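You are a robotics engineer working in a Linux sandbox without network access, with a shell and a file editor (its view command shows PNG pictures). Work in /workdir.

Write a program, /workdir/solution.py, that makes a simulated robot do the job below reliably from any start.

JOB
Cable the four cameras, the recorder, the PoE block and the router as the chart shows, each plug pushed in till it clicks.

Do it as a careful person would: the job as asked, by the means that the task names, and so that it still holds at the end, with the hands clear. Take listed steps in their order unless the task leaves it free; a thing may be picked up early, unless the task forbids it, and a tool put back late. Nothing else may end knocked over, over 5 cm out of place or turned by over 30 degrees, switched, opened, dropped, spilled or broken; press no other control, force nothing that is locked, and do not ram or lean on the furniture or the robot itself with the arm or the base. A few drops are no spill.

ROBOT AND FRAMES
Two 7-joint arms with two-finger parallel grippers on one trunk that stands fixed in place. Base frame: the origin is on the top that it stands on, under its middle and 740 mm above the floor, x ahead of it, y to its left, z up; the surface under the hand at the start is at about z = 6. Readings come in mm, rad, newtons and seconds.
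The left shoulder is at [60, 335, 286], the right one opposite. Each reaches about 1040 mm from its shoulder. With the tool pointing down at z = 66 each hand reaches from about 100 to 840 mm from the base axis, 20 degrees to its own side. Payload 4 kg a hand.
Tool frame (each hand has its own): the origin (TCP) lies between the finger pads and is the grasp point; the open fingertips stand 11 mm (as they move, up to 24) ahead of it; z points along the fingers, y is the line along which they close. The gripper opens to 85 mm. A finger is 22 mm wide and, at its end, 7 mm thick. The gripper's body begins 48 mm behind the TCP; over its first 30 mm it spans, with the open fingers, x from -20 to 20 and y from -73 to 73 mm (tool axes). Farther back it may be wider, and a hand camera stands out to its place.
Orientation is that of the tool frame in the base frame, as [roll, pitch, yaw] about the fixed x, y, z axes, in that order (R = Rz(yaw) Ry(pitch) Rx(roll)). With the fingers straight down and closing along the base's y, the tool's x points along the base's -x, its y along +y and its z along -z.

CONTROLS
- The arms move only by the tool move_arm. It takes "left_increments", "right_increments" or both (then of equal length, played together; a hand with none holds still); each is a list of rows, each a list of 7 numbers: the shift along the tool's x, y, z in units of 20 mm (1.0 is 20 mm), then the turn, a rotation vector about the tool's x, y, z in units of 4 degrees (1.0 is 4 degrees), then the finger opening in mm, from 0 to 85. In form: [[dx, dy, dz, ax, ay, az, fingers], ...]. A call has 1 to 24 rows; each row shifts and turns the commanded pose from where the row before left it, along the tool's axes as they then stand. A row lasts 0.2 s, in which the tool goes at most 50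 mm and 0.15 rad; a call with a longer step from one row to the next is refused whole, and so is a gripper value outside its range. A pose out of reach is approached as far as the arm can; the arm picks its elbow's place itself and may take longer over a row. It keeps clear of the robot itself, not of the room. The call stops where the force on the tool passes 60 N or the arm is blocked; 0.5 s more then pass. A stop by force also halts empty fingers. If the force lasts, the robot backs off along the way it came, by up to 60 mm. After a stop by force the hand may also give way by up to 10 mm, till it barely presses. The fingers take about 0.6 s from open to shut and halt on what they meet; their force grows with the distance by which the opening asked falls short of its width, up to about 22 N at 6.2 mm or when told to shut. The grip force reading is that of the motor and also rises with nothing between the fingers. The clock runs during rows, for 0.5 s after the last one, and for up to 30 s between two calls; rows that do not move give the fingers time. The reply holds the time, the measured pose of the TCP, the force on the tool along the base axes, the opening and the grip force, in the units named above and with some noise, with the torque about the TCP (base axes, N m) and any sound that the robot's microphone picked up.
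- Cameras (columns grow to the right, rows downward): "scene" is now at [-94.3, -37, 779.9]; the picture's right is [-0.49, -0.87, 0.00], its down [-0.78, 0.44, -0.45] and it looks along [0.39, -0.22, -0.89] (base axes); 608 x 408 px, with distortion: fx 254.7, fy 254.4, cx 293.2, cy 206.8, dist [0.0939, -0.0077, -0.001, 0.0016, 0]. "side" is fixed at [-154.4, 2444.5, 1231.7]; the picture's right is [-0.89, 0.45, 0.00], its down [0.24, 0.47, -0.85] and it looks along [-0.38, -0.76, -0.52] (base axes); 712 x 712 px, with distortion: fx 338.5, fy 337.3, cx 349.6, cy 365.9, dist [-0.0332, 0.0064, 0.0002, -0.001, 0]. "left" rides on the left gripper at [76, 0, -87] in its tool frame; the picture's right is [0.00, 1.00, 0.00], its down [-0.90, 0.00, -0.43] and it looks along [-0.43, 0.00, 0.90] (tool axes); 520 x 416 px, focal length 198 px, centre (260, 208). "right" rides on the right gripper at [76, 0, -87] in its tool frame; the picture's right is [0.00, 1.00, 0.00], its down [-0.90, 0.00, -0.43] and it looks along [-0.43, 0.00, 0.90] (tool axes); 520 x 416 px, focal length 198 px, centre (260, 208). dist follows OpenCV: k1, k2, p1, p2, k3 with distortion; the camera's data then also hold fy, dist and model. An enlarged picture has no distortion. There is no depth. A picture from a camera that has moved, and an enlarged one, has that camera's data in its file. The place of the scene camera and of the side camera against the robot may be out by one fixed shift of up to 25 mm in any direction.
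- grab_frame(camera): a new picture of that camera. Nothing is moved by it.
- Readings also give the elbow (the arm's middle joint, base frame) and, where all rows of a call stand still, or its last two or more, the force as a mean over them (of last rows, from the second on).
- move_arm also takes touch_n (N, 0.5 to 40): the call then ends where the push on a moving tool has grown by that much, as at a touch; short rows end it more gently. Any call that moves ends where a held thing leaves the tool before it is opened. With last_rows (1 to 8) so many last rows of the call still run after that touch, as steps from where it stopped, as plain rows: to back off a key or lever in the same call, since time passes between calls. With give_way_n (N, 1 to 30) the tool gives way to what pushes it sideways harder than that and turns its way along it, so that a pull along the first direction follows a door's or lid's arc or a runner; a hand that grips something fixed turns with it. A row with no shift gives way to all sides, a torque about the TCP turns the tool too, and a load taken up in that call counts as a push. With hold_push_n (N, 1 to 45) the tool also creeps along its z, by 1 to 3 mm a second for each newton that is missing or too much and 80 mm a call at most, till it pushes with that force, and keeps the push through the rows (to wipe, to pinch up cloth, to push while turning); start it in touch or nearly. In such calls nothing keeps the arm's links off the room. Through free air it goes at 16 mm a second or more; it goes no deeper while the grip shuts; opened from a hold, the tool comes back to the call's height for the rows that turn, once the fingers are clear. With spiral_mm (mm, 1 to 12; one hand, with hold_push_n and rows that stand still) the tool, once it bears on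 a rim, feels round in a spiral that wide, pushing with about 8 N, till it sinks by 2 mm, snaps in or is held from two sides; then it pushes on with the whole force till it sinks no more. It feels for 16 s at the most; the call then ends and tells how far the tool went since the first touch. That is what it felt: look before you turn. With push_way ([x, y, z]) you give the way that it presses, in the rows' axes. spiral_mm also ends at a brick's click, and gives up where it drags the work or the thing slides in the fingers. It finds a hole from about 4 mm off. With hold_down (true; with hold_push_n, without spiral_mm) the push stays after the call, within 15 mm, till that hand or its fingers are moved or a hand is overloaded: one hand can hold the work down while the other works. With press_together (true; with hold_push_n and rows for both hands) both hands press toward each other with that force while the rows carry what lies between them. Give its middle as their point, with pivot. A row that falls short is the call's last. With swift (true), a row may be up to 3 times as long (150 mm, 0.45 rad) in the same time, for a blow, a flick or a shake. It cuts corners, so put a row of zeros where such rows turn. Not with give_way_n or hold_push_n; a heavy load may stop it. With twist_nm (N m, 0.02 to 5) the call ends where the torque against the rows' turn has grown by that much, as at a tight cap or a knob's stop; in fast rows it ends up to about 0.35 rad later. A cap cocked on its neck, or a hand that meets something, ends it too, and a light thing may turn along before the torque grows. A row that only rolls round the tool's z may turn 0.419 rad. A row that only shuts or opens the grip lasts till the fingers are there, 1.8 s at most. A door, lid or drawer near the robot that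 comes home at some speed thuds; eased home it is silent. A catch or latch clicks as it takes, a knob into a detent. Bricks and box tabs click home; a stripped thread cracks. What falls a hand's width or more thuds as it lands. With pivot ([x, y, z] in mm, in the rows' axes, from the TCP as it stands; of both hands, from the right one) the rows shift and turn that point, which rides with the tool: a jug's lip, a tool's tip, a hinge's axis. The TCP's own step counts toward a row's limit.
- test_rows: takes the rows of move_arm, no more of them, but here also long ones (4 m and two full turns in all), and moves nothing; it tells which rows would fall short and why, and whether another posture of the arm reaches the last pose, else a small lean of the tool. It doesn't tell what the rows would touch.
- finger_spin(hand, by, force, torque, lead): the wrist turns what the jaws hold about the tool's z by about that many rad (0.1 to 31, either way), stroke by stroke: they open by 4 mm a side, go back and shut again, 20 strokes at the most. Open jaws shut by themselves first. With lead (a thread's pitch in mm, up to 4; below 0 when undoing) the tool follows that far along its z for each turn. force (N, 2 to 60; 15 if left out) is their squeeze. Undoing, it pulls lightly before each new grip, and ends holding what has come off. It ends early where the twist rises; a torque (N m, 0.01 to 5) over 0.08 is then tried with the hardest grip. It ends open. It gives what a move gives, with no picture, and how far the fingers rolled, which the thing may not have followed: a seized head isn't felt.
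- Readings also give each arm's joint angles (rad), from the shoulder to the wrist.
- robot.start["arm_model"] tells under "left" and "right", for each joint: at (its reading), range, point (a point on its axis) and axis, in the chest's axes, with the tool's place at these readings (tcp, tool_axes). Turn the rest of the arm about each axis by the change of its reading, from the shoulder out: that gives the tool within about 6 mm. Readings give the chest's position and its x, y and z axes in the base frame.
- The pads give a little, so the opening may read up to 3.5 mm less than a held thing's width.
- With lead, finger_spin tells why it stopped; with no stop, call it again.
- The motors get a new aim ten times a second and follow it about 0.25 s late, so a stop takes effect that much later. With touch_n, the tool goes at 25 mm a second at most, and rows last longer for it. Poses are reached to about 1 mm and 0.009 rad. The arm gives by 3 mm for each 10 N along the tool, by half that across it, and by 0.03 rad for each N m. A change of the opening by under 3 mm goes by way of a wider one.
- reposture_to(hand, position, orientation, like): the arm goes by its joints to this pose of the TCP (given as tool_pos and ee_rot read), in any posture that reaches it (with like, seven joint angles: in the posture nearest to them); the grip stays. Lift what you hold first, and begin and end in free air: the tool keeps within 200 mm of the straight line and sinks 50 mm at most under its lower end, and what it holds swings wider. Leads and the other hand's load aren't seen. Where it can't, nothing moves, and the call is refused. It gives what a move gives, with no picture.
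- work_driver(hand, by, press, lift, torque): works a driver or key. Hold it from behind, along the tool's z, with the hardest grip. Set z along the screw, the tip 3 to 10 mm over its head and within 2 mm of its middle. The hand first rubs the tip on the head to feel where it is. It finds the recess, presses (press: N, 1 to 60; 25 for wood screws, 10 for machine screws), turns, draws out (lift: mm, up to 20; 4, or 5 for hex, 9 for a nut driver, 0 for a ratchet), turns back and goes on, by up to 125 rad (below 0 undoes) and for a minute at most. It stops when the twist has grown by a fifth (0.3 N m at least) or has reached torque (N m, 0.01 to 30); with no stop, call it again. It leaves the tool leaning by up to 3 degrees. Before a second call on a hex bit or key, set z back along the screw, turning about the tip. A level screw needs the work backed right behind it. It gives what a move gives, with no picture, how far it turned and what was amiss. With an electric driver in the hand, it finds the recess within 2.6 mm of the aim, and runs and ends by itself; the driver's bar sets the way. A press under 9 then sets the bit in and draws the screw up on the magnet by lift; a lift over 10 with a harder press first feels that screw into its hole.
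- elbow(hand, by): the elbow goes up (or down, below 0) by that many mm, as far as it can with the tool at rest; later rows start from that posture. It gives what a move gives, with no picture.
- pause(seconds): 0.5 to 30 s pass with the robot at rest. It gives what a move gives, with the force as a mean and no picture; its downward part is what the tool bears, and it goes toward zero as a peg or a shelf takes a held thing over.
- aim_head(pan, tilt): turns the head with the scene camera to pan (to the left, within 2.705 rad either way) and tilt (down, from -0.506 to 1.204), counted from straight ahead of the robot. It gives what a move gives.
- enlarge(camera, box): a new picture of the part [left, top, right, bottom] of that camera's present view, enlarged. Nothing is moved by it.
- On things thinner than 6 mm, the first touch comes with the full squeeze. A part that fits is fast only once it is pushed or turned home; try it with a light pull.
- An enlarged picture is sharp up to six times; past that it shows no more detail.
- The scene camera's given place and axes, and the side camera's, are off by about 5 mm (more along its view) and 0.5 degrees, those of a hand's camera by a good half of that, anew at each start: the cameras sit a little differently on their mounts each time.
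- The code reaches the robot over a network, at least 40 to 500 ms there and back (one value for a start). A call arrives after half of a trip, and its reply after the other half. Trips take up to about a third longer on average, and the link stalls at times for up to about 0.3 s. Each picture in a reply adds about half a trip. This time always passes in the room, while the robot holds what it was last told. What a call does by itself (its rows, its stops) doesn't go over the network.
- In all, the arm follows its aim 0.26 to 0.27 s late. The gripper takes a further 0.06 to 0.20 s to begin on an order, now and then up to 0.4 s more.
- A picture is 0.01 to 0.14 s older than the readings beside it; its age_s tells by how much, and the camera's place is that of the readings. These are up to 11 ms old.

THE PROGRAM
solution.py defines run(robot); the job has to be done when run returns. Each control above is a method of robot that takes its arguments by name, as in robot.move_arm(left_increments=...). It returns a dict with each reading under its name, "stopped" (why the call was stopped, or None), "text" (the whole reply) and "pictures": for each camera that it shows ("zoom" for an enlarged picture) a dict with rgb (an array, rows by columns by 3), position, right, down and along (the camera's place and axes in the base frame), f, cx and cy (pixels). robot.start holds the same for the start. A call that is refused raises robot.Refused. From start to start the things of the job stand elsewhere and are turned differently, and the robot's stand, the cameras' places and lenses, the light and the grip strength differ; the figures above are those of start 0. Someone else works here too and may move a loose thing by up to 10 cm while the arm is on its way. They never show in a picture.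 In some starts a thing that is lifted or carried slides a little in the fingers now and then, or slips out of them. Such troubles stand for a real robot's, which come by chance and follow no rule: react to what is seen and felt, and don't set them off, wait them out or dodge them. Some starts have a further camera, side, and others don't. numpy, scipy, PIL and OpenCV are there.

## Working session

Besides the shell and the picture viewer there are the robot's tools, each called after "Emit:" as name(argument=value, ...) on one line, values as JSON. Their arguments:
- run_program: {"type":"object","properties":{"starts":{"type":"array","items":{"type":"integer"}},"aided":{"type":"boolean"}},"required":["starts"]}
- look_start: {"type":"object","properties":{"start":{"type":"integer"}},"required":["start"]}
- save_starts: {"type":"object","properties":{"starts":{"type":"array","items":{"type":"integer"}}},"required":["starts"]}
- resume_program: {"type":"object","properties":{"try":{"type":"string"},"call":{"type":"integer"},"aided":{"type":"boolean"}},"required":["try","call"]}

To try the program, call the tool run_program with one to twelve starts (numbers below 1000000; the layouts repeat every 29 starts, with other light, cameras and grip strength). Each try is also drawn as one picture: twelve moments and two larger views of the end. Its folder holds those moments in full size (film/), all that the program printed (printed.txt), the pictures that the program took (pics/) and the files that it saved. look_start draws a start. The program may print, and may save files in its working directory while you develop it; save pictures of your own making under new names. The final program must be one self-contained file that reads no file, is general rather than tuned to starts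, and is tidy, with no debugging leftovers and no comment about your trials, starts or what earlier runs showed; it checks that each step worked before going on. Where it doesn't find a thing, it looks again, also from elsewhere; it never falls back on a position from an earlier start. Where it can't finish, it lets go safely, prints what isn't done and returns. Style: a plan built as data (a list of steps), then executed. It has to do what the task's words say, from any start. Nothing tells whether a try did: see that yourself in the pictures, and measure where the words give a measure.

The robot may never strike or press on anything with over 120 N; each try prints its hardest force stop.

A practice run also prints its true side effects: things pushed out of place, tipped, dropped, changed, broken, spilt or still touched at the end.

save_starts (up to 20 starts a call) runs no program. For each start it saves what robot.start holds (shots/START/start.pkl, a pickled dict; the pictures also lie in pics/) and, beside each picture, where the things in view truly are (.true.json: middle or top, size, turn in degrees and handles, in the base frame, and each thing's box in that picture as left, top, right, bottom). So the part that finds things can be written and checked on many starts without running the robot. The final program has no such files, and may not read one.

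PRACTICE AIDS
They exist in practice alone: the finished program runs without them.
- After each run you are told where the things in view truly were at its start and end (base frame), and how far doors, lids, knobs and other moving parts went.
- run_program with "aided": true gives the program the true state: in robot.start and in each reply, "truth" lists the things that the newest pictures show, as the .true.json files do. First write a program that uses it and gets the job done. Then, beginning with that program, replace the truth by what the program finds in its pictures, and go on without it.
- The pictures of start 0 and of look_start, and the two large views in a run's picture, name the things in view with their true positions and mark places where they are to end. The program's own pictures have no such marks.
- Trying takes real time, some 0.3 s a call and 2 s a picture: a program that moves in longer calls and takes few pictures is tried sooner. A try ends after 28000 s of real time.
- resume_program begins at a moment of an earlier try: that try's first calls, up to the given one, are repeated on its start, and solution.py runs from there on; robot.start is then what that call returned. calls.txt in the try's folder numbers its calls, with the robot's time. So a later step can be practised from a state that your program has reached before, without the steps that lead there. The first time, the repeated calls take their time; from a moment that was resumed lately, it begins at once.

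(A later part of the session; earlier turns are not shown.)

```bash
cd /workdir; for v in src_024 src_026 src_028; do echo "=== $v"; awk '/def untangle/{f=1;print;next} f&&/    def /{f=0} f' $v/g_job.py; done; for r in 025_start13 025_start14 025_start19 025_start23 026_start4 026_start14 026_start17 026_start23 028_start4 028_start13 028_start14 028_start17; do echo == $r; awk '/socket near/&&!n{n=1;f=1} f{print} /sockets/&&f{c++; if(c==1) t=3} t&&!--t{exit}' runs/$r/log.txt | grep -v "travel\|#\|letter\|entry\|steered" | sed 's/stopped left //; s/push on grew by [0-9.]* N, as asked,//' | cut -c1-150 | grep -v "socket near\|take" | head -9; done
```

```text
=== src_024
    def untangle(self):
        """Draws the socket forward if the other one's cable lies across its opening; tells whether it lay free."""
        self.cell.right.park()
        view, socket, other = self.find()
        if other is None or np.linalg.norm(other(45 * X) - socket.p) > 25:
            return True
        place = self.cell.row * Pose((8, 62, SOCKET_AXIS))
        socket = self.take(view, socket, other, place, shut=0)
        carry(self.holder, [socket.moved(z=12)])
        self.draw_to(place.moved(z=16), force=18)
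        keep(self.holder.look(place.p, 200), 'parted')  #dev
        put_down(self.holder, SOCKET_AXIS)
        let_go(self.holder)
        return False

    def untangle(self, name):
        for _ in range(4):
            note('UNTANGLE')  #dev
            with self.cell.attempt():
                if Socket(self.cell, name).untangle():
                    return

=== src_026
    def untangle(self):
        """Works the socket off any cables that lie across its opening."""
        view, socket, other, lean = self.make_room(alone=True)
        if self.caught or other is not None and np.linalg.norm(other(45 * X) - socket.p) < 25:
            self.caught, row = True, self.cell.row
            socket = self.take(view, socket, lean, shut=0)
            carry(self.holder, [socket.moved(z=10)])
            up = self.draw_to(row * Pose.at((82, 66, 88), dip=20), force=17)
            keep(self.holder.look(self.holder.pose.p, 200), 'raised')  #dev
            self.caught = not self.draw_to(row * Pose((8, 62, 30)), force=17)
            note('PULLED', up, not self.caught)  #dev
            keep(self.holder.look(self.holder.pose.p, 200), 'parted')  #dev
            put_down(self.holder, SOCKET_AXIS)
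            let_go(self.holder)

    def untangle(self, name):
        socket = self.cell.sockets[name]
        for _ in range(5):
            with self.cell.attempt():
                self.cell.right.park()
                socket.untangle()
                if not socket.caught:
                    return

=== src_028
    def untangle(self):
        """Works the socket off any cables that lie across its opening."""
        view, socket, other, lean = self.make_room()
        if self.caught or other is not None and np.linalg.norm(other(45 * X) - socket.p) < 25:
            self.caught, y = True, 87 + 0.65 * (SOCKETS[self.name] - 87)
            socket = self.take(view, socket, other, lean, shut=0)
            carry(self.holder, [socket.moved(z=10)])
            up = self.draw_to(self.cell.row * Pose.at((82, y, 88), dip=20), force=17)
            keep(self.holder.look(self.holder.pose.p, 200), 'raised')  #dev
            self.caught = not self.draw_to(self.place(y).at_height(30), force=17)
            note('PULLED', up, not self.caught)  #dev
            keep(self.holder.look(self.holder.pose.p, 200), 'parted')  #dev
            put_down(self.holder, SOCKET_AXIS)
            let_go(self.holder)

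    def untangle(self, name):
        socket = self.cell.sockets[name]
        for _ in range(5):
            if self.cell.attempt(self.cell.right.park) and self.cell.attempt(socket.untangle) and not socket.caught:
                return

== 025_start13
  74.1 along 0
  91.2    the force on the tool changed by as much as was asked; the c <384.2 204.9 34.0 | 180.0 10.0 -179.9> [1.5, 0.7, -0.3]
  91.2 landed <9.3 102.1 8.7 | -0.1 0.0 -0.1> [1.5, 0.7, -0.3]
  97.3    press 31.3 [1.4, -0.2, 2.5]
  99.1    press 30.3 [1.7, 0.9, 3.0]
 100.9    press 29.6 [0.9, -0.2, 6.0]
 102.7    press 29.3 [1.9, -0.1, 7.5]
 104.4    press 29.2 [-0.1, 0.2, 9.1]
 106.2 pressed <0.9 0.0 -2.5 | -0.2 0.0 0.0> [1.5, 0.1, 8.4]
== 025_start14
  79.8 along 0
  98.4    the force on the tool changed by as much as was asked; the c <434.8 155.5 34.7 | 179.6 10.1 179.8> [2.5, 0.5, 0.7]
  98.4 landed <8.1 102.4 7.9 | -0.3 -0.1 0.2> [2.5, 0.5, 0.7]
 104.8    press 30.3 [2.1, 0.4, 1.2]
 106.8    press 30.2 [1.0, 0.2, 3.7]
 108.7    press 29.8 [1.0, 0.7, 5.7]
 110.6    press 29.1 [0.0, 1.8, 9.4]
 112.6 pressed <1.0 0.3 -2.4 | -0.2 -0.2 -0.1> [1.6, 0.5, 4.5]
 114.5 socket held <-0.1 0.0 -0.0 | 0.6 -0.0 0.0> 0.79 1.0 front 2.29
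== 025_start19
  69.2 along 0
  85.8    the force on the tool changed by as much as was asked; the c <434.0 256.3 34.8 | 179.8 9.8 179.9> [1.0, -0.4, -0.1]
  85.8 landed <8.5 103.2 8.2 | 0.0 0.2 0.1> [1.0, -0.4, -0.1]
  91.7    press 31.1 [1.1, 0.4, 2.1]
  93.3    press 30.6 [1.3, 0.4, 4.1]
  95.0    press 29.4 [-0.5, -0.6, 6.2]
  96.7    press 29.0 [-0.3, 0.5, 8.6]
  98.3    press 28.1 [-2.3, 0.1, 10.2]
  99.9 pressed <-0.2 0.5 -3.2 | 0.1 0.3 0.0> [0.6, 0.3, 5.9]
== 025_start23
  72.2 along 0
  83.5    the force on the tool changed by as much as was asked; the c <500.1 244.7 66.7 | -179.2 10.9 180.0> [4.7, -1.3, -2.7]
  88.2    the force on the tool changed by as much as was asked; the c <504.0 249.0 72.4 | -179.8 11.0 -179.7> [3.4, -1.6, -4.1]
  92.8    the force on the tool changed by as much as was asked; the c <506.1 249.7 75.9 | -179.9 11.2 -179.4> [2.9, -1.4, -2.4]
  95.0 TROUBLE the cable of camera B is caught
  99.3    the force on the tool changed by as much as was asked; the c <538.7 249.3 34.1 | -180.0 11.3 -179.8> [-0.4, -0.1, 0.9]
 108.1 socket <103.3 100.3 8.6 | -8.2 -0.0 0.0> 0.78
== 026_start4
 113.1    the held thing left the tool; the commanded pose is now the  <462.3 65.4 76.4 | 179.9 12.1 -180.0> [0.5, 0.2, -0.1]
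 113.1 TROUBLE the left hand lost what it held
 118.3 socket <25.2 110.4 7.8 | -18.6 -0.0 0.0> 0.79
== 026_start14
 120.9    HEARD thud
 120.9 PULLED True True
 124.9    the force on the tool changed by as much as was asked; the c <430.8 115.0 36.5 | -179.7 20.1 -179.7> [-0.1, 0.0, 1.4]
 129.6 ADVANCE white ['camera A', 'recorder PoE 1'] call 52
 132.2 plugs white [(0.73, <-138.6 -12.0 5.0 | -18.5 -0.0 0.0>), (0.68, <-108.7 74.9 5.0 | -19.1 -0.0 0.0>)]
 132.2 pick 0.12 camera A <-108.7 74.9 5.0 | -19.1 -0.0 0.0> True ('left', 0)
 140.8 inspect white <-108.7 74.8 3.9 | -19.2 1.0 -0.8> 0.74 0.64 0.63
 140.8 grip (28, 13, np.float64(5.499999999999999), 0.0)
 150.7 held white <-0.7 0.3 -0.7 | 0.4 0.6 0.4> 0.62 0.86 front 3.52
== 026_start17
 137.5 PULLED True True
 138.8    the force on the tool changed by as much as was asked; the c <383.2 64.3 59.8 | -180.0 20.5 -179.9> [1.9, 1.2, 0.0]
 142.9 ADVANCE orange ['camera C', 'recorder PoE 3'] call 60
 150.0 plugs orange [(0.69, <-129.2 140.8 4.6 | -19.3 -0.0 0.0>), (0.58, <-99.3 227.4 4.6 | -18.9 -0.0 0.0>)]
 158.8 plugs orange [(0.72, <-129.7 141.2 4.6 | -18.9 -0.0 0.0>), (0.72, <-99.7 228.2 4.6 | -19.4 -0.0 0.0>)]
 158.8 pick 0.12 recorder PoE 3 <-129.7 141.2 4.6 | -18.9 -0.0 0.0> True ('right', 0)
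 171.4 inspect orange <-129.5 140.6 3.4 | -19.1 -0.1 -0.1> 0.76 0.6 0.72
 171.4 grip (28, 13, np.float64(5.499999999999999), 0.0)
 179.6 held orange <-0.8 0.0 -0.4 | 0.3 0.5 0.1> 0.7 0.95 front 2.78
== 026_start23
 105.8    the force on the tool changed by as much as was asked; the c <563.5 235.1 59.5 | -173.9 15.9 -179.8> [0.1, -0.7, 0.1]
 116.4 PULLED True True
 124.1 ADVANCE orange ['camera C', 'recorder PoE 3'] call 56
 126.5 plugs orange [(0.67, <-99.6 154.2 4.9 | -1.4 -0.0 0.0>)]
 130.2 plugs orange [(0.73, <-99.6 154.6 4.9 | -0.9 -0.0 0.0>), (0.7, <-97.5 246.4 4.9 | -1.5 -0.0 0.0>)]
 130.2 pick 0.62 recorder PoE 3 <-99.6 154.6 4.9 | -0.9 -0.0 0.0> True ('left', -10)
 138.0 inspect orange <-99.8 154.6 3.9 | -1.3 -0.2 0.4> 0.76 0.62 0.73
 138.0 grip (28, 13, np.float64(3.589870045663768), 0.0)
 146.4 held orange <-0.4 0.1 -0.2 | -0.2 0.4 -0.0> 0.72 0.91 front 6.66
== 028_start4
 124.7    the force on the tool changed by as much as was asked; the c <541.8 78.9 77.5 | -177.6 8.4 179.9> [1.8, 0.4, 0.8]
 133.6 PULLED True True
 136.9    the force on the tool changed by as much as was asked; the c <434.6 66.8 34.4 | 179.9 20.4 179.8> [1.3, 0.3, 2.6]
 140.9 ADVANCE white ['camera A', 'recorder PoE 1'] call 70
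 143.2 plugs white [(0.72, <-149.6 -9.6 4.2 | 23.9 -0.0 0.0>), (0.7, <-114.1 -72.9 4.2 | 34.4 -0.0 0.0>)]
 159.4 plugs white [(0.73, <-149.5 -9.8 4.2 | 23.4 -0.0 0.0>), (0.71, <-114.1 -73.3 4.2 | 33.4 -0.0 0.0>)]
 159.4 pick 0.0 recorder PoE 1 <-114.1 -73.3 4.2 | 33.4 -0.0 0.0> boot ('right', 0)
 179.1 inspect white <-114.6 -73.5 5.4 | 32.3 6.0 -1.9> 0.74 0.67 0.63
 187.1 held white <0.6 -0.4 0.0 | -0.4 -1.8 -0.3> 0.58 0.71 front 2.72
== 028_start13
 139.6    HEARD thud
 139.6 PULLED True True
 141.3    the force on the tool changed by as much as was asked; the c <382.5 165.7 52.8 | -180.0 19.9 -179.9> [-0.1, 0.0, 0.9]
 145.6 ADVANCE orange ['camera C', 'recorder PoE 3'] call 67
 148.1 plugs orange [(0.74, <-135.9 48.8 4.7 | -14.0 -0.0 0.0>), (0.68, <-113.8 137.6 4.7 | -14.1 -0.0 0.0>)]
 148.1 pick 0.0 recorder PoE 3 <-135.9 48.8 4.7 | -14.0 -0.0 0.0> boot ('left', 0)
 156.2 inspect orange <-136.7 49.0 3.8 | -14.1 0.0 -0.8> 0.76 0.59 0.71
 171.5 held orange <-0.7 0.1 -0.5 | 0.2 0.0 0.3> 0.7 0.94 front 3.0
 215.2 held orange <0.6 0.0 0.7 | 0.1 -0.6 0.3> 0.78 0.85 front 2.7
== 028_start14
 157.3    HEARD thud
 157.3 PULLED True True
 161.7    the force on the tool changed by as much as was asked; the c <431.3 114.0 33.5 | 179.6 19.4 -179.7> [0.4, -0.6, -0.6]
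 166.3 ADVANCE white ['camera A', 'recorder PoE 1'] call 72
 168.9 plugs white [(0.72, <-137.9 -12.5 5.1 | -18.3 -0.0 0.0>), (0.68, <-108.1 74.5 5.1 | -19.1 -0.0 0.0>)]
 168.9 pick 0.0 camera A <-108.1 74.5 5.1 | -19.1 -0.0 0.0> boot ('left', 0)
 177.2 inspect white <-108.8 74.8 4.8 | -19.1 1.3 0.0> 0.74 0.65 0.63
 187.4 held white <-0.2 0.2 -0.1 | 0.2 0.6 -0.1> 0.6 0.85 front 1.45
 230.5 held white <0.1 0.2 0.2 | 0.0 -0.1 0.3> 0.69 0.89 front 1.37
== 028_start17
 144.7    the force on the tool changed by as much as was asked; the c <430.4 72.4 79.3 | -179.7 11.0 179.6> [1.9, 1.2, 0.5]
 149.2    the force on the tool changed by as much as was asked; the c <412.7 73.8 60.8 | -179.8 18.0 179.8> [0.6, -1.0, -3.6]
 153.3 PULLED True True
 156.4    the force on the tool changed by as much as was asked; the c <382.7 64.4 38.2 | -180.0 20.2 179.8> [0.2, -0.4, 1.3]
 160.5 ADVANCE orange ['camera C', 'recorder PoE 3'] call 83
 179.5 plugs orange [(0.68, <-128.9 140.6 5.0 | -19.2 -0.0 0.0>), (0.51, <-98.7 227.2 5.0 | -18.2 -0.0 0.0>)]
 191.3 plugs orange [(0.73, <-129.8 141.2 5.0 | -18.9 -0.0 0.0>), (0.69, <-99.6 227.8 5.0 | -19.5 -0.0 0.0>)]
 191.3 pick 0.0 recorder PoE 3 <-129.8 141.2 5.0 | -18.9 -0.0 0.0> boot ('right', 0)
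 221.8 inspect orange <-129.4 141.4 4.0 | -19.1 -0.2 0.4> 0.76 0.57 0.71
```

```bash
cd /workdir; wc src/*.py
```

```text
   260   1427  11732 src/a_base.py
   124    815   6831 src/b_pattern.py
    98    723   5513 src/c_plugs.py
    52    368   2741 src/c_sockets.py
   102    704   5086 src/c_things.py
   338   2086  18918 src/d_arm.py
   101    689   5931 src/e_scene.py
   231   1577  11781 src/f_holds.py
   798   4882  42259 src/g_job.py
    11     38    423 src/y_dev.py
   113    525   4803 src/z_exp.py
    23     49   1208 src/z_survey.py
  2251  13883 117226 total
```

```bash
cd /workdir; cat src/a_base.py src/b_pattern.py
```

```text
"""Cables four cameras, a recorder, a PoE block and a router with six patch leads.

The hand cameras find everything. Lengths are in mm and, unless said otherwise, angles in degrees.
A thing's own frame has x along the way a plug goes in, y to the left and z up.
"""
import itertools
import pickle  #dev
import re
import time  #dev
from collections import namedtuple
from contextlib import suppress

import cv2
import numpy as np
from scipy import ndimage
from scipy.optimize import least_squares
from scipy.spatial.distance import cdist
from scipy.spatial.transform import Rotation

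X, Y, Z = np.eye(3)
DOWN = np.diag([-1.0, 1.0, -1.0])
LOG = []  #dev
def note(*a):  #dev
    with open('log.txt', 'a') as f:  #dev
        print('%6.1f' % (LOG[0].reply['time'] if LOG else 0), *[np.round(x, 2).tolist() if isinstance(x, (np.ndarray, float, np.floating)) else x for x in a], file=f)  #dev

def keep(view, name, **more):  #dev
    keep.n = getattr(keep, 'n', 0) + 1  #dev
    note('#%d' % keep.n, name)  #dev
    row = LOG[0].row  #dev
    pickle.dump(dict(view.kept, row=row and (row.p, row.R), truth=LOG[0].reply.get('truth'), time=LOG[0].reply['time'], **more), open('%03d_%s.pkl' % (keep.n, name.replace(' ', '')), 'wb'))  #dev


class Trouble(Exception):
    """A step didn't work; the plan may try it again."""


# ---------------------------------------------------------------- geometry

def turn(axis, degrees):
    return Rotation.from_rotvec(np.radians(degrees) * np.asarray(axis, float)).as_matrix()


def angle_of(R):
    return np.degrees(np.arccos(np.clip((np.trace(R) - 1) / 2, -1, 1)))


def wrapped(degrees):
    return (degrees + 180) % 360 - 180


class Pose:
    def __init__(self, p=(0, 0, 0), R=np.eye(3)):
        self.p, self.R = np.array(p, float), R
    def __repr__(self):  #dev
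        return '<%.1f %.1f %.1f | %.1f %.1f %.1f>' % (*self.p, *self.angles)  #dev

    @staticmethod
    def at(p, heading=0.0, dip=0.0, roll=0.0):
        return Pose(p, Rotation.from_euler('ZYX', [heading, dip, roll], degrees=True).as_matrix())

    @property
    def angles(self):
        """Heading, dip (nose down) and roll."""
        R = self.R
        return np.degrees([np.arctan2(R[1, 0], R[0, 0]), -np.arcsin(np.clip(R[2, 0], -1, 1)),
                           np.arctan2(R[2, 1], R[2, 2])])

    @property
    def heading(self):
        return self.angles[0]

    def __mul__(self, other):
        return Pose(self.p + self.R @ other.p, self.R @ other.R)

    def __call__(self, points):
        return self.p + np.asarray(points, float) @ self.R.T

    def inverse(self):
        return Pose(-self.R.T @ self.p, self.R.T)

    def moved(self, x=0.0, y=0.0, z=0.0):
        """Shifted along the base's axes."""
        return Pose(self.p + [x, y, z], self.R)

    def ahead(self, x=0.0, y=0.0, z=0.0):
        """Shifted along its own axes."""
        return Pose(self([x, y, z]), self.R)

    def at_height(self, z):
        return self.moved(z=z - self.p[2])

    def level(self):
        return Pose.at(self.p, self.heading)

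    def between(self, goal, part):
        swing = Rotation.from_matrix(self.R.T @ goal.R).as_rotvec()
        return Pose(self.p + (goal.p - self.p) * part, self.R @ Rotation.from_rotvec(swing * part).as_matrix())

    def nearest_towards(self, goal, pose):
        """The pose on the line to the goal that is nearest to the given one."""
        way = goal.p - self.p
        return self.between(goal, (pose.p - self.p) @ way / max(way @ way, 1e-6))

    def towards(self, goal, mm, degrees):
        """Even steps to the goal, none longer than mm or degrees."""
        swing = Rotation.from_matrix(self.R.T @ goal.R).as_rotvec()
        n = int(np.ceil(max(np.linalg.norm(goal.p - self.p) / mm, np.degrees(np.linalg.norm(swing)) / degrees, 1e-6)))
        parts = np.arange(1, n + 1) / n
        turns = Rotation.from_rotvec(np.outer(parts, swing)).as_matrix()
        return [Pose(self.p + (goal.p - self.p) * u, self.R @ r) for u, r in zip(parts, turns)]


def hand_at(p, heading=0.0, lean=0.0):
    """The fingers point down, or by lean along the heading; the camera trails behind them."""
    return Pose(p, turn(Z, heading) @ turn(Y, -lean) @ DOWN)


SWIVELS = np.radians(np.arange(-64, 65, 4))   # of the elbow from its top, about the line from shoulder to wrist


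def turned_then_bent(turns, bends):
    """Rotations about z and then about the new y, for arrays of angles (rad)."""
    a, b, c, d = np.cos(turns), np.sin(turns), np.cos(bends), np.sin(bends)
    return np.stack([a * c, -b, a * d, b * c, a, b * d, -d, 0 * a, c], -1).reshape(*a.shape, 3, 3)


class Chain:
    """An arm's kinematics, from the robot's own model of it."""

    def __init__(self, model, chest):
        self.at = np.array(model['at'])
        self.low, self.high = np.array(model['range']).T
        self.axes = np.array(model['axis'], float)
        self.axes /= np.linalg.norm(self.axes, axis=1)[:, None]
        self.points = np.vstack([model['point'], model['tcp']]) + chest
        self.tool = Rotation.from_matrix(np.array(model['tool_axes']).T).as_matrix()
        points, axes, upright = self.forward(np.zeros(7))
        self.signs, self.upright = np.sign(axes.sum(1)), upright.R
        self.shoulder = np.append(points[0, :2], points[1, 2])
        self.lengths = np.diff(points[1::2, 2])
        self.cranks = np.diff(points[0:5:2, 1])   # how far upper arm and forearm are set off sideways

    def forward(self, q):
        """The joints' points and axes, and the tool's pose."""
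        R, t, points, axes = np.eye(3), np.zeros(3), [], []
        turns = Rotation.from_rotvec(self.axes * (q - self.at)[:, None]).as_matrix()
        for axis, point, r in zip(self.axes, self.points, turns):
            points.append(R @ point + t)
            axes.append(R @ axis)
            t, R = t + R @ (point - r @ point), R @ r
        points.append(R @ self.points[7] + t)
        return np.array(points), np.array(axes), Pose(points[7], R @ self.tool)

    def postures(self, poses):
        """Joint angles by pose, branch of shoulder and wrist, and swivel; and the elbow's place by pose and swivel."""
        upper, fore, hand = self.lengths
        turns = np.array([[[pose.R] * len(SWIVELS)] * 2 for pose in poses])
        wrists = aims = np.array([[[pose.p]] for pose in poses]) - hand * turns[..., 2] - self.shoulder
        for _ in range(2):
            span = np.linalg.norm(aims, axis=-1, keepdims=True)
            way = aims / span
            up = (Z - way * way[..., 2:]) / np.linalg.norm(way[..., :2], axis=-1, keepdims=True)
            out = np.cos(SWIVELS)[:, None] * up + np.sin(SWIVELS)[:, None] * np.cross(way, up)
            along = np.clip((span ** 2 + upper ** 2 - fore ** 2) / (2 * span * upper), -1, 1)
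            elbows = upper * (way * along + out * np.sqrt(1 - along ** 2))
            q, frames = [], [np.eye(3)]
            for link in (elbows, aims - elbows, turns[..., 2]):
                x, y, z = np.moveaxis((link[..., None] * frames[-1]).sum(-2), -1, 0)
                q += [np.arctan2(y, x), np.arctan2(np.hypot(x, y), z)]
                frames.append(frames[-1] @ turned_then_bent(*q[-2:]))
            aims = wrists - self.cranks[0] * frames[1][..., 1] * [[[1]], [[-1]]] - self.cranks[1] * frames[2][..., 1]
        roll = frames[-1].swapaxes(-1, -2) @ turns @ self.upright.T
        q = np.stack([*q, np.arctan2(roll[..., 1, 0], roll[..., 0, 0])], -1).repeat(2, axis=1)
        flips = np.array([[[a, 0, a, 0, b, 0, b]] for a in (0, 1) for b in (0, 1)])
        q = (q + np.pi * flips) * np.array([[[1, a, 1, 1, 1, b, 1]] for a in (1, -1) for b in (1, -1)])
        return np.radians(wrapped(np.degrees(q) * self.signs)), self.shoulder + elbows[:, 0]

    def follow(self, q, goal):
        """The posture that the arm comes to by itself when its tool goes to the goal."""
        points, axes, tool = self.forward(q)
        for step in (*tool.towards(goal, 20, 4), goal):
            J = np.vstack([np.cross(axes, points[7] - points[:7]).T / 1000, axes.T])
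            miss = np.append((step.p - tool.p) / 1000, Rotation.from_matrix(step.R @ tool.R.T).as_rotvec())
            q = q + J.T @ np.linalg.solve(J @ J.T + 1e-5 * np.eye(6), miss)
            points, axes, tool = self.forward(q)
        return q


# ---------------------------------------------------------------- pictures

CAMERA = Pose([76, 0, -87], np.array([[0, 1, 0], [-0.9028, 0, -0.43], [-0.43, 0, 0.9028]]).T)


def fingertips(opening):
    """How far the fingertips stand ahead of the tool's origin."""
    return 24.5 - 13.5 * (opening / 85) ** 2


class View:
    """A hand camera's picture, placed in the base frame."""

    def __init__(self, picture, opening, correction=Pose(), shift=np.zeros(3)):
        axes = np.array([picture['right'], picture['down'], picture['along']], float).T
        self.given = Pose(picture['position'], Rotation.from_matrix(axes).as_matrix())
        self.camera = self.given.moved(*shift) * correction
        self.tool = self.given.moved(*shift) * CAMERA.inverse()
        self.picture, self.rgb, self.opening, self.blurred = picture, picture['rgb'], opening, {}
        self.kept = dict(pic=picture, opening=opening, corr=(correction.p, correction.R), shift=shift)  #dev
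        self.f, self.centre = picture['f'], np.array([picture['cx'], picture['cy']]) - 0.5

    def project(self, points):
        seen = (points - self.camera.p) @ self.camera.R
        return seen[..., :2] / np.maximum(seen[..., 2:], 1.0) * self.f + self.centre

    def cast(self, point, z):
        """Where a point seems to lie on the level z."""
        ray = point - self.camera.p
        return self.camera.p + ray * (z - self.camera.p[2]) / ray[2]

    def sample(self, image, points):
        uv = self.project(points).astype(np.float32)
        return cv2.remap(image, uv[..., 0], uv[..., 1], cv2.INTER_LINEAR, borderMode=cv2.BORDER_REPLICATE)

    def shows(self, points):
        """Which points lie in the picture and aren't behind the fingers."""
        uv = self.project(points)
        shown = (uv > 0).all(-1) & (uv < np.array(self.rgb.shape[1::-1]) - 1).all(-1)
        eye = self.tool.inverse()(self.camera.p)
        ray = self.tool.inverse()(points) - eye
        for side in (11.0, -11.0):
            part = (side - eye[0]) / np.minimum(ray[..., 0], -1e-6)
            behind_tip = fingertips(self.opening) + 1 - (eye[2] + part * ray[..., 2])
            beside = np.abs(eye[1] + part * ray[..., 1]) - self.opening / 2
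            shown &= (part > 1) | (behind_tip < 0) | (beside > 10 + behind_tip) | ((beside < -1) & (behind_tip < 55))
        return shown

    def logs(self, blur=0.0):
        """Logarithms of red, green and blue: their differences don't depend on the light."""
        blur = round(blur, 1)
        if blur not in self.blurred:
            image = self.rgb.astype(np.float32)
            self.blurred[blur] = np.log((cv2.GaussianBlur(image, (0, 0), blur) if blur else image) + 10)
        return self.blurred[blur]


class Plan:
    """A picture of a level as seen from above: rows run along x, columns along y."""

    def __init__(self, low, high, z, grain):
        self.low, self.grain = np.array(low, float), grain
        x, y = np.meshgrid(np.arange(low[0], high[0], grain), np.arange(low[1], high[1], grain), indexing='ij')
        self.points = np.stack([x, y, np.full_like(x, z)], -1)

    def value(self, image, points):
        cells = (np.asarray(points)[..., :2] - self.low) / self.grain
        return ndimage.map_coordinates(image.astype(np.float32), np.moveaxis(cells, -1, 0), order=1)

    def of(self, view):
        return view.sample(view.logs(), self.points), view.shows(self.points)


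def grid(x, y):
    """Level points, 1 mm apart, over the two ranges."""
    return np.stack(np.meshgrid(np.arange(*x), np.arange(*y), [0]), -1).reshape(-1, 3)


BRIGHT = np.array([1.0, 1.0, 1.0]) / 3
YELLOW = np.array([0.5, 0.5, -1.0])
BLUE = np.array([-1.0, 0.0, 1.0])


class Pattern:
    """The edges of a thing, each with the change of colour that one expects when crossing it inwards."""

    def __init__(self):
        self.points, self.inward, self.facing, self.cues = (np.zeros((0, 3)) for _ in range(4))

    def edge(self, start, end, inward, facing, cue, spacing):
        n = max(2, round(np.linalg.norm(np.subtract(end, start)) / spacing))
        points = start + np.outer((np.arange(n) + 0.5) / n, np.subtract(end, start))
        self.points = np.vstack([self.points, points])
        self.inward = np.vstack([self.inward, np.tile(inward, (n, 1))])
        self.facing = np.vstack([self.facing, np.tile(facing, (n, 1))])
        self.cues = np.vstack([self.cues, np.tile(cue, (n, 1))])
        return self

    def panel(self, x, y, z, cue, spacing, sides='+-lr'):
        """A rectangle on top (z is a number) or in front (x is a number); the other two are ranges.

        Its sides are l and r along y, and + and - along the other range.
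        """
        on_top = np.ndim(z) == 0
        way, facing, span = (X, Z, x) if on_top else (Z, -X, z)
        level = Z * z if on_top else X * x
        for side, value, inward in (('-', span[0], way), ('+', span[1], -way)):
            if side in sides:
                self.edge(level + way * value + Y * y[0], level + way * value + Y * y[1], inward, facing, cue, spacing)
        for side, value, inward in (('r', y[0], Y), ('l', y[1], -Y)):
            if side in sides:
                self.edge(level + Y * value + way * span[0], level + Y * value + way * span[1], inward, facing, cue, spacing)
        return self

    def scores(self, views, pose, changes, gap):
        """How well the views agree, from -1 to 1, with the pose changed by each (x, y, z, roll, dip, heading)."""
        middle = self.points.mean(0)
        turns = pose.R @ Rotation.from_rotvec(np.radians(changes[:, 3:])).as_matrix()
        middles = pose(middle + changes[:, :3])[:, None]
        total = np.zeros(len(changes))
        for view in views:
            sight = pose.inverse()(view.camera.p) - self.points
            seen = (sight * self.facing).sum(1) > 0.1 * np.linalg.norm(sight, axis=1)
            if not seen.any():
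                continue
            pixel = np.linalg.norm(sight, axis=1).mean() / view.f
            image = view.logs(max(0.6, 0.5 * gap / pixel))
            inner, outer = (middles + (self.points - middle + side * gap * self.inward)[seen] @ turns.transpose(0, 2, 1)
                            for side in (1, -1))
            step = ((view.sample(image, inner) - view.sample(image, outer)) * self.cues[seen]).sum(-1)
            total += (step / (np.abs(step) + 0.2) * view.shows(inner)).mean(1)
        return total / len(views)

    def changed(self, pose, change):
        middle = self.points.mean(0)
        swing = Rotation.from_rotvec(np.radians(change[3:])).as_matrix()
        return pose * Pose(middle + change[:3] - swing @ middle, swing)

    def fit(self, views, pose, ranges, gaps, samples=320):
        """The best pose within the ranges around the given one, and its score; each gap is a finer search."""
        random = np.random.default_rng(0)
        ranges = np.array(ranges, float)
        size = self.points.var(0)
        per_mm = np.append(np.ones(3), np.degrees(1 / np.sqrt(size.sum() - size + 1)))
        changes = random.uniform(-ranges, ranges, (samples * 5, 6))
        for gap in gaps:
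            for spread in (0.8, 0.5, 0.3, 0.15):
                best = changes[np.argsort(-self.scores(views, pose, changes, gap))[:samples // 16]]
                noise = random.normal(0, np.minimum(ranges / 2, gap * per_mm) * spread, (samples, 6))
                noise[::16] = 0
                changes = np.clip(np.repeat(best, 16, 0) + noise, -ranges, ranges)
        scores = self.scores(views, pose, changes, gaps[-1])
        best = changes[np.argsort(-scores)[:12]]
        alike = (np.abs(best - best[0]) < gaps[-1] * per_mm).all(1)
        return self.changed(pose, best[alike].mean(0)), scores.max()

    def edges_seen(self, view, pose, reach):
        """For the points whose edge shows within reach: their indices, pixels, and the edge's normal in mm a pixel."""
        steps = np.linspace(-reach, reach, 25)
        lines = pose(self.points[:, None] + steps[:, None] * self.inward[:, None])
        colours = np.exp(view.sample(view.logs(0.7), lines))
        slopes = np.gradient((colours / colours.mean(1, keepdims=True) * self.cues[:, None]).sum(-1), axis=1)
        weights = np.maximum(slopes - 0.6 * slopes.max(1, keepdims=True), 0) + 1e-9
        offsets = weights @ steps / weights.sum(1)
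        sight = pose.inverse()(view.camera.p) - self.points
        good = np.flatnonzero((np.maximum(slopes, 0).sum(1) > 0.12) & (slopes.sum(1) > 0.06) & view.shows(lines[:, 12])
                              & (weights @ steps ** 2 / weights.sum(1) - offsets ** 2 < (reach / 3) ** 2)
                              & ((sight * self.facing).sum(1) > 0.1 * np.linalg.norm(sight, axis=1)))
        points = (self.points + offsets[:, None] * self.inward)[good]
        pixels = view.project(pose(points))
        along = view.project(pose(points + np.cross(self.inward, self.facing)[good])) - pixels
        normals = along[:, ::-1] * [1, -1] / np.linalg.norm(along, axis=1, keepdims=True)
        return good, pixels, normals * np.linalg.norm(sight[good], axis=1, keepdims=True) / view.f

    def refine(self, views, pose, expected, doubts, reaches=(0.9, 0.5)):
        """Lays the edges on those in the views, weighed against an expected pose with its six doubts.

        Gives the pose, and the share of the edges that agree with it.
        """
        middle = self.points.mean(0)

        def misses(change):
            moved = self.changed(pose, change)
            off = expected.inverse() * moved
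            turned = np.degrees(Rotation.from_matrix(off.R).as_rotvec())
            edges = [((view.project(moved(self.points[good])) - pixels) * normals).sum(1) / 0.2
                     for view, (good, pixels, normals) in zip(views, seen)]
            edges = np.concatenate(edges)
            return np.concatenate([np.append(off(middle) - middle, turned) / doubts, edges / (1 + edges ** 2) ** 0.25])

        for reach in reaches:
            seen = [self.edges_seen(view, pose, reach) for view in views]
            result = least_squares(misses, np.zeros(6))
            pose = self.changed(pose, result.x)
        return pose, (np.abs(result.fun[6:]) < 1).sum() / (len(self.points) * len(views))
```

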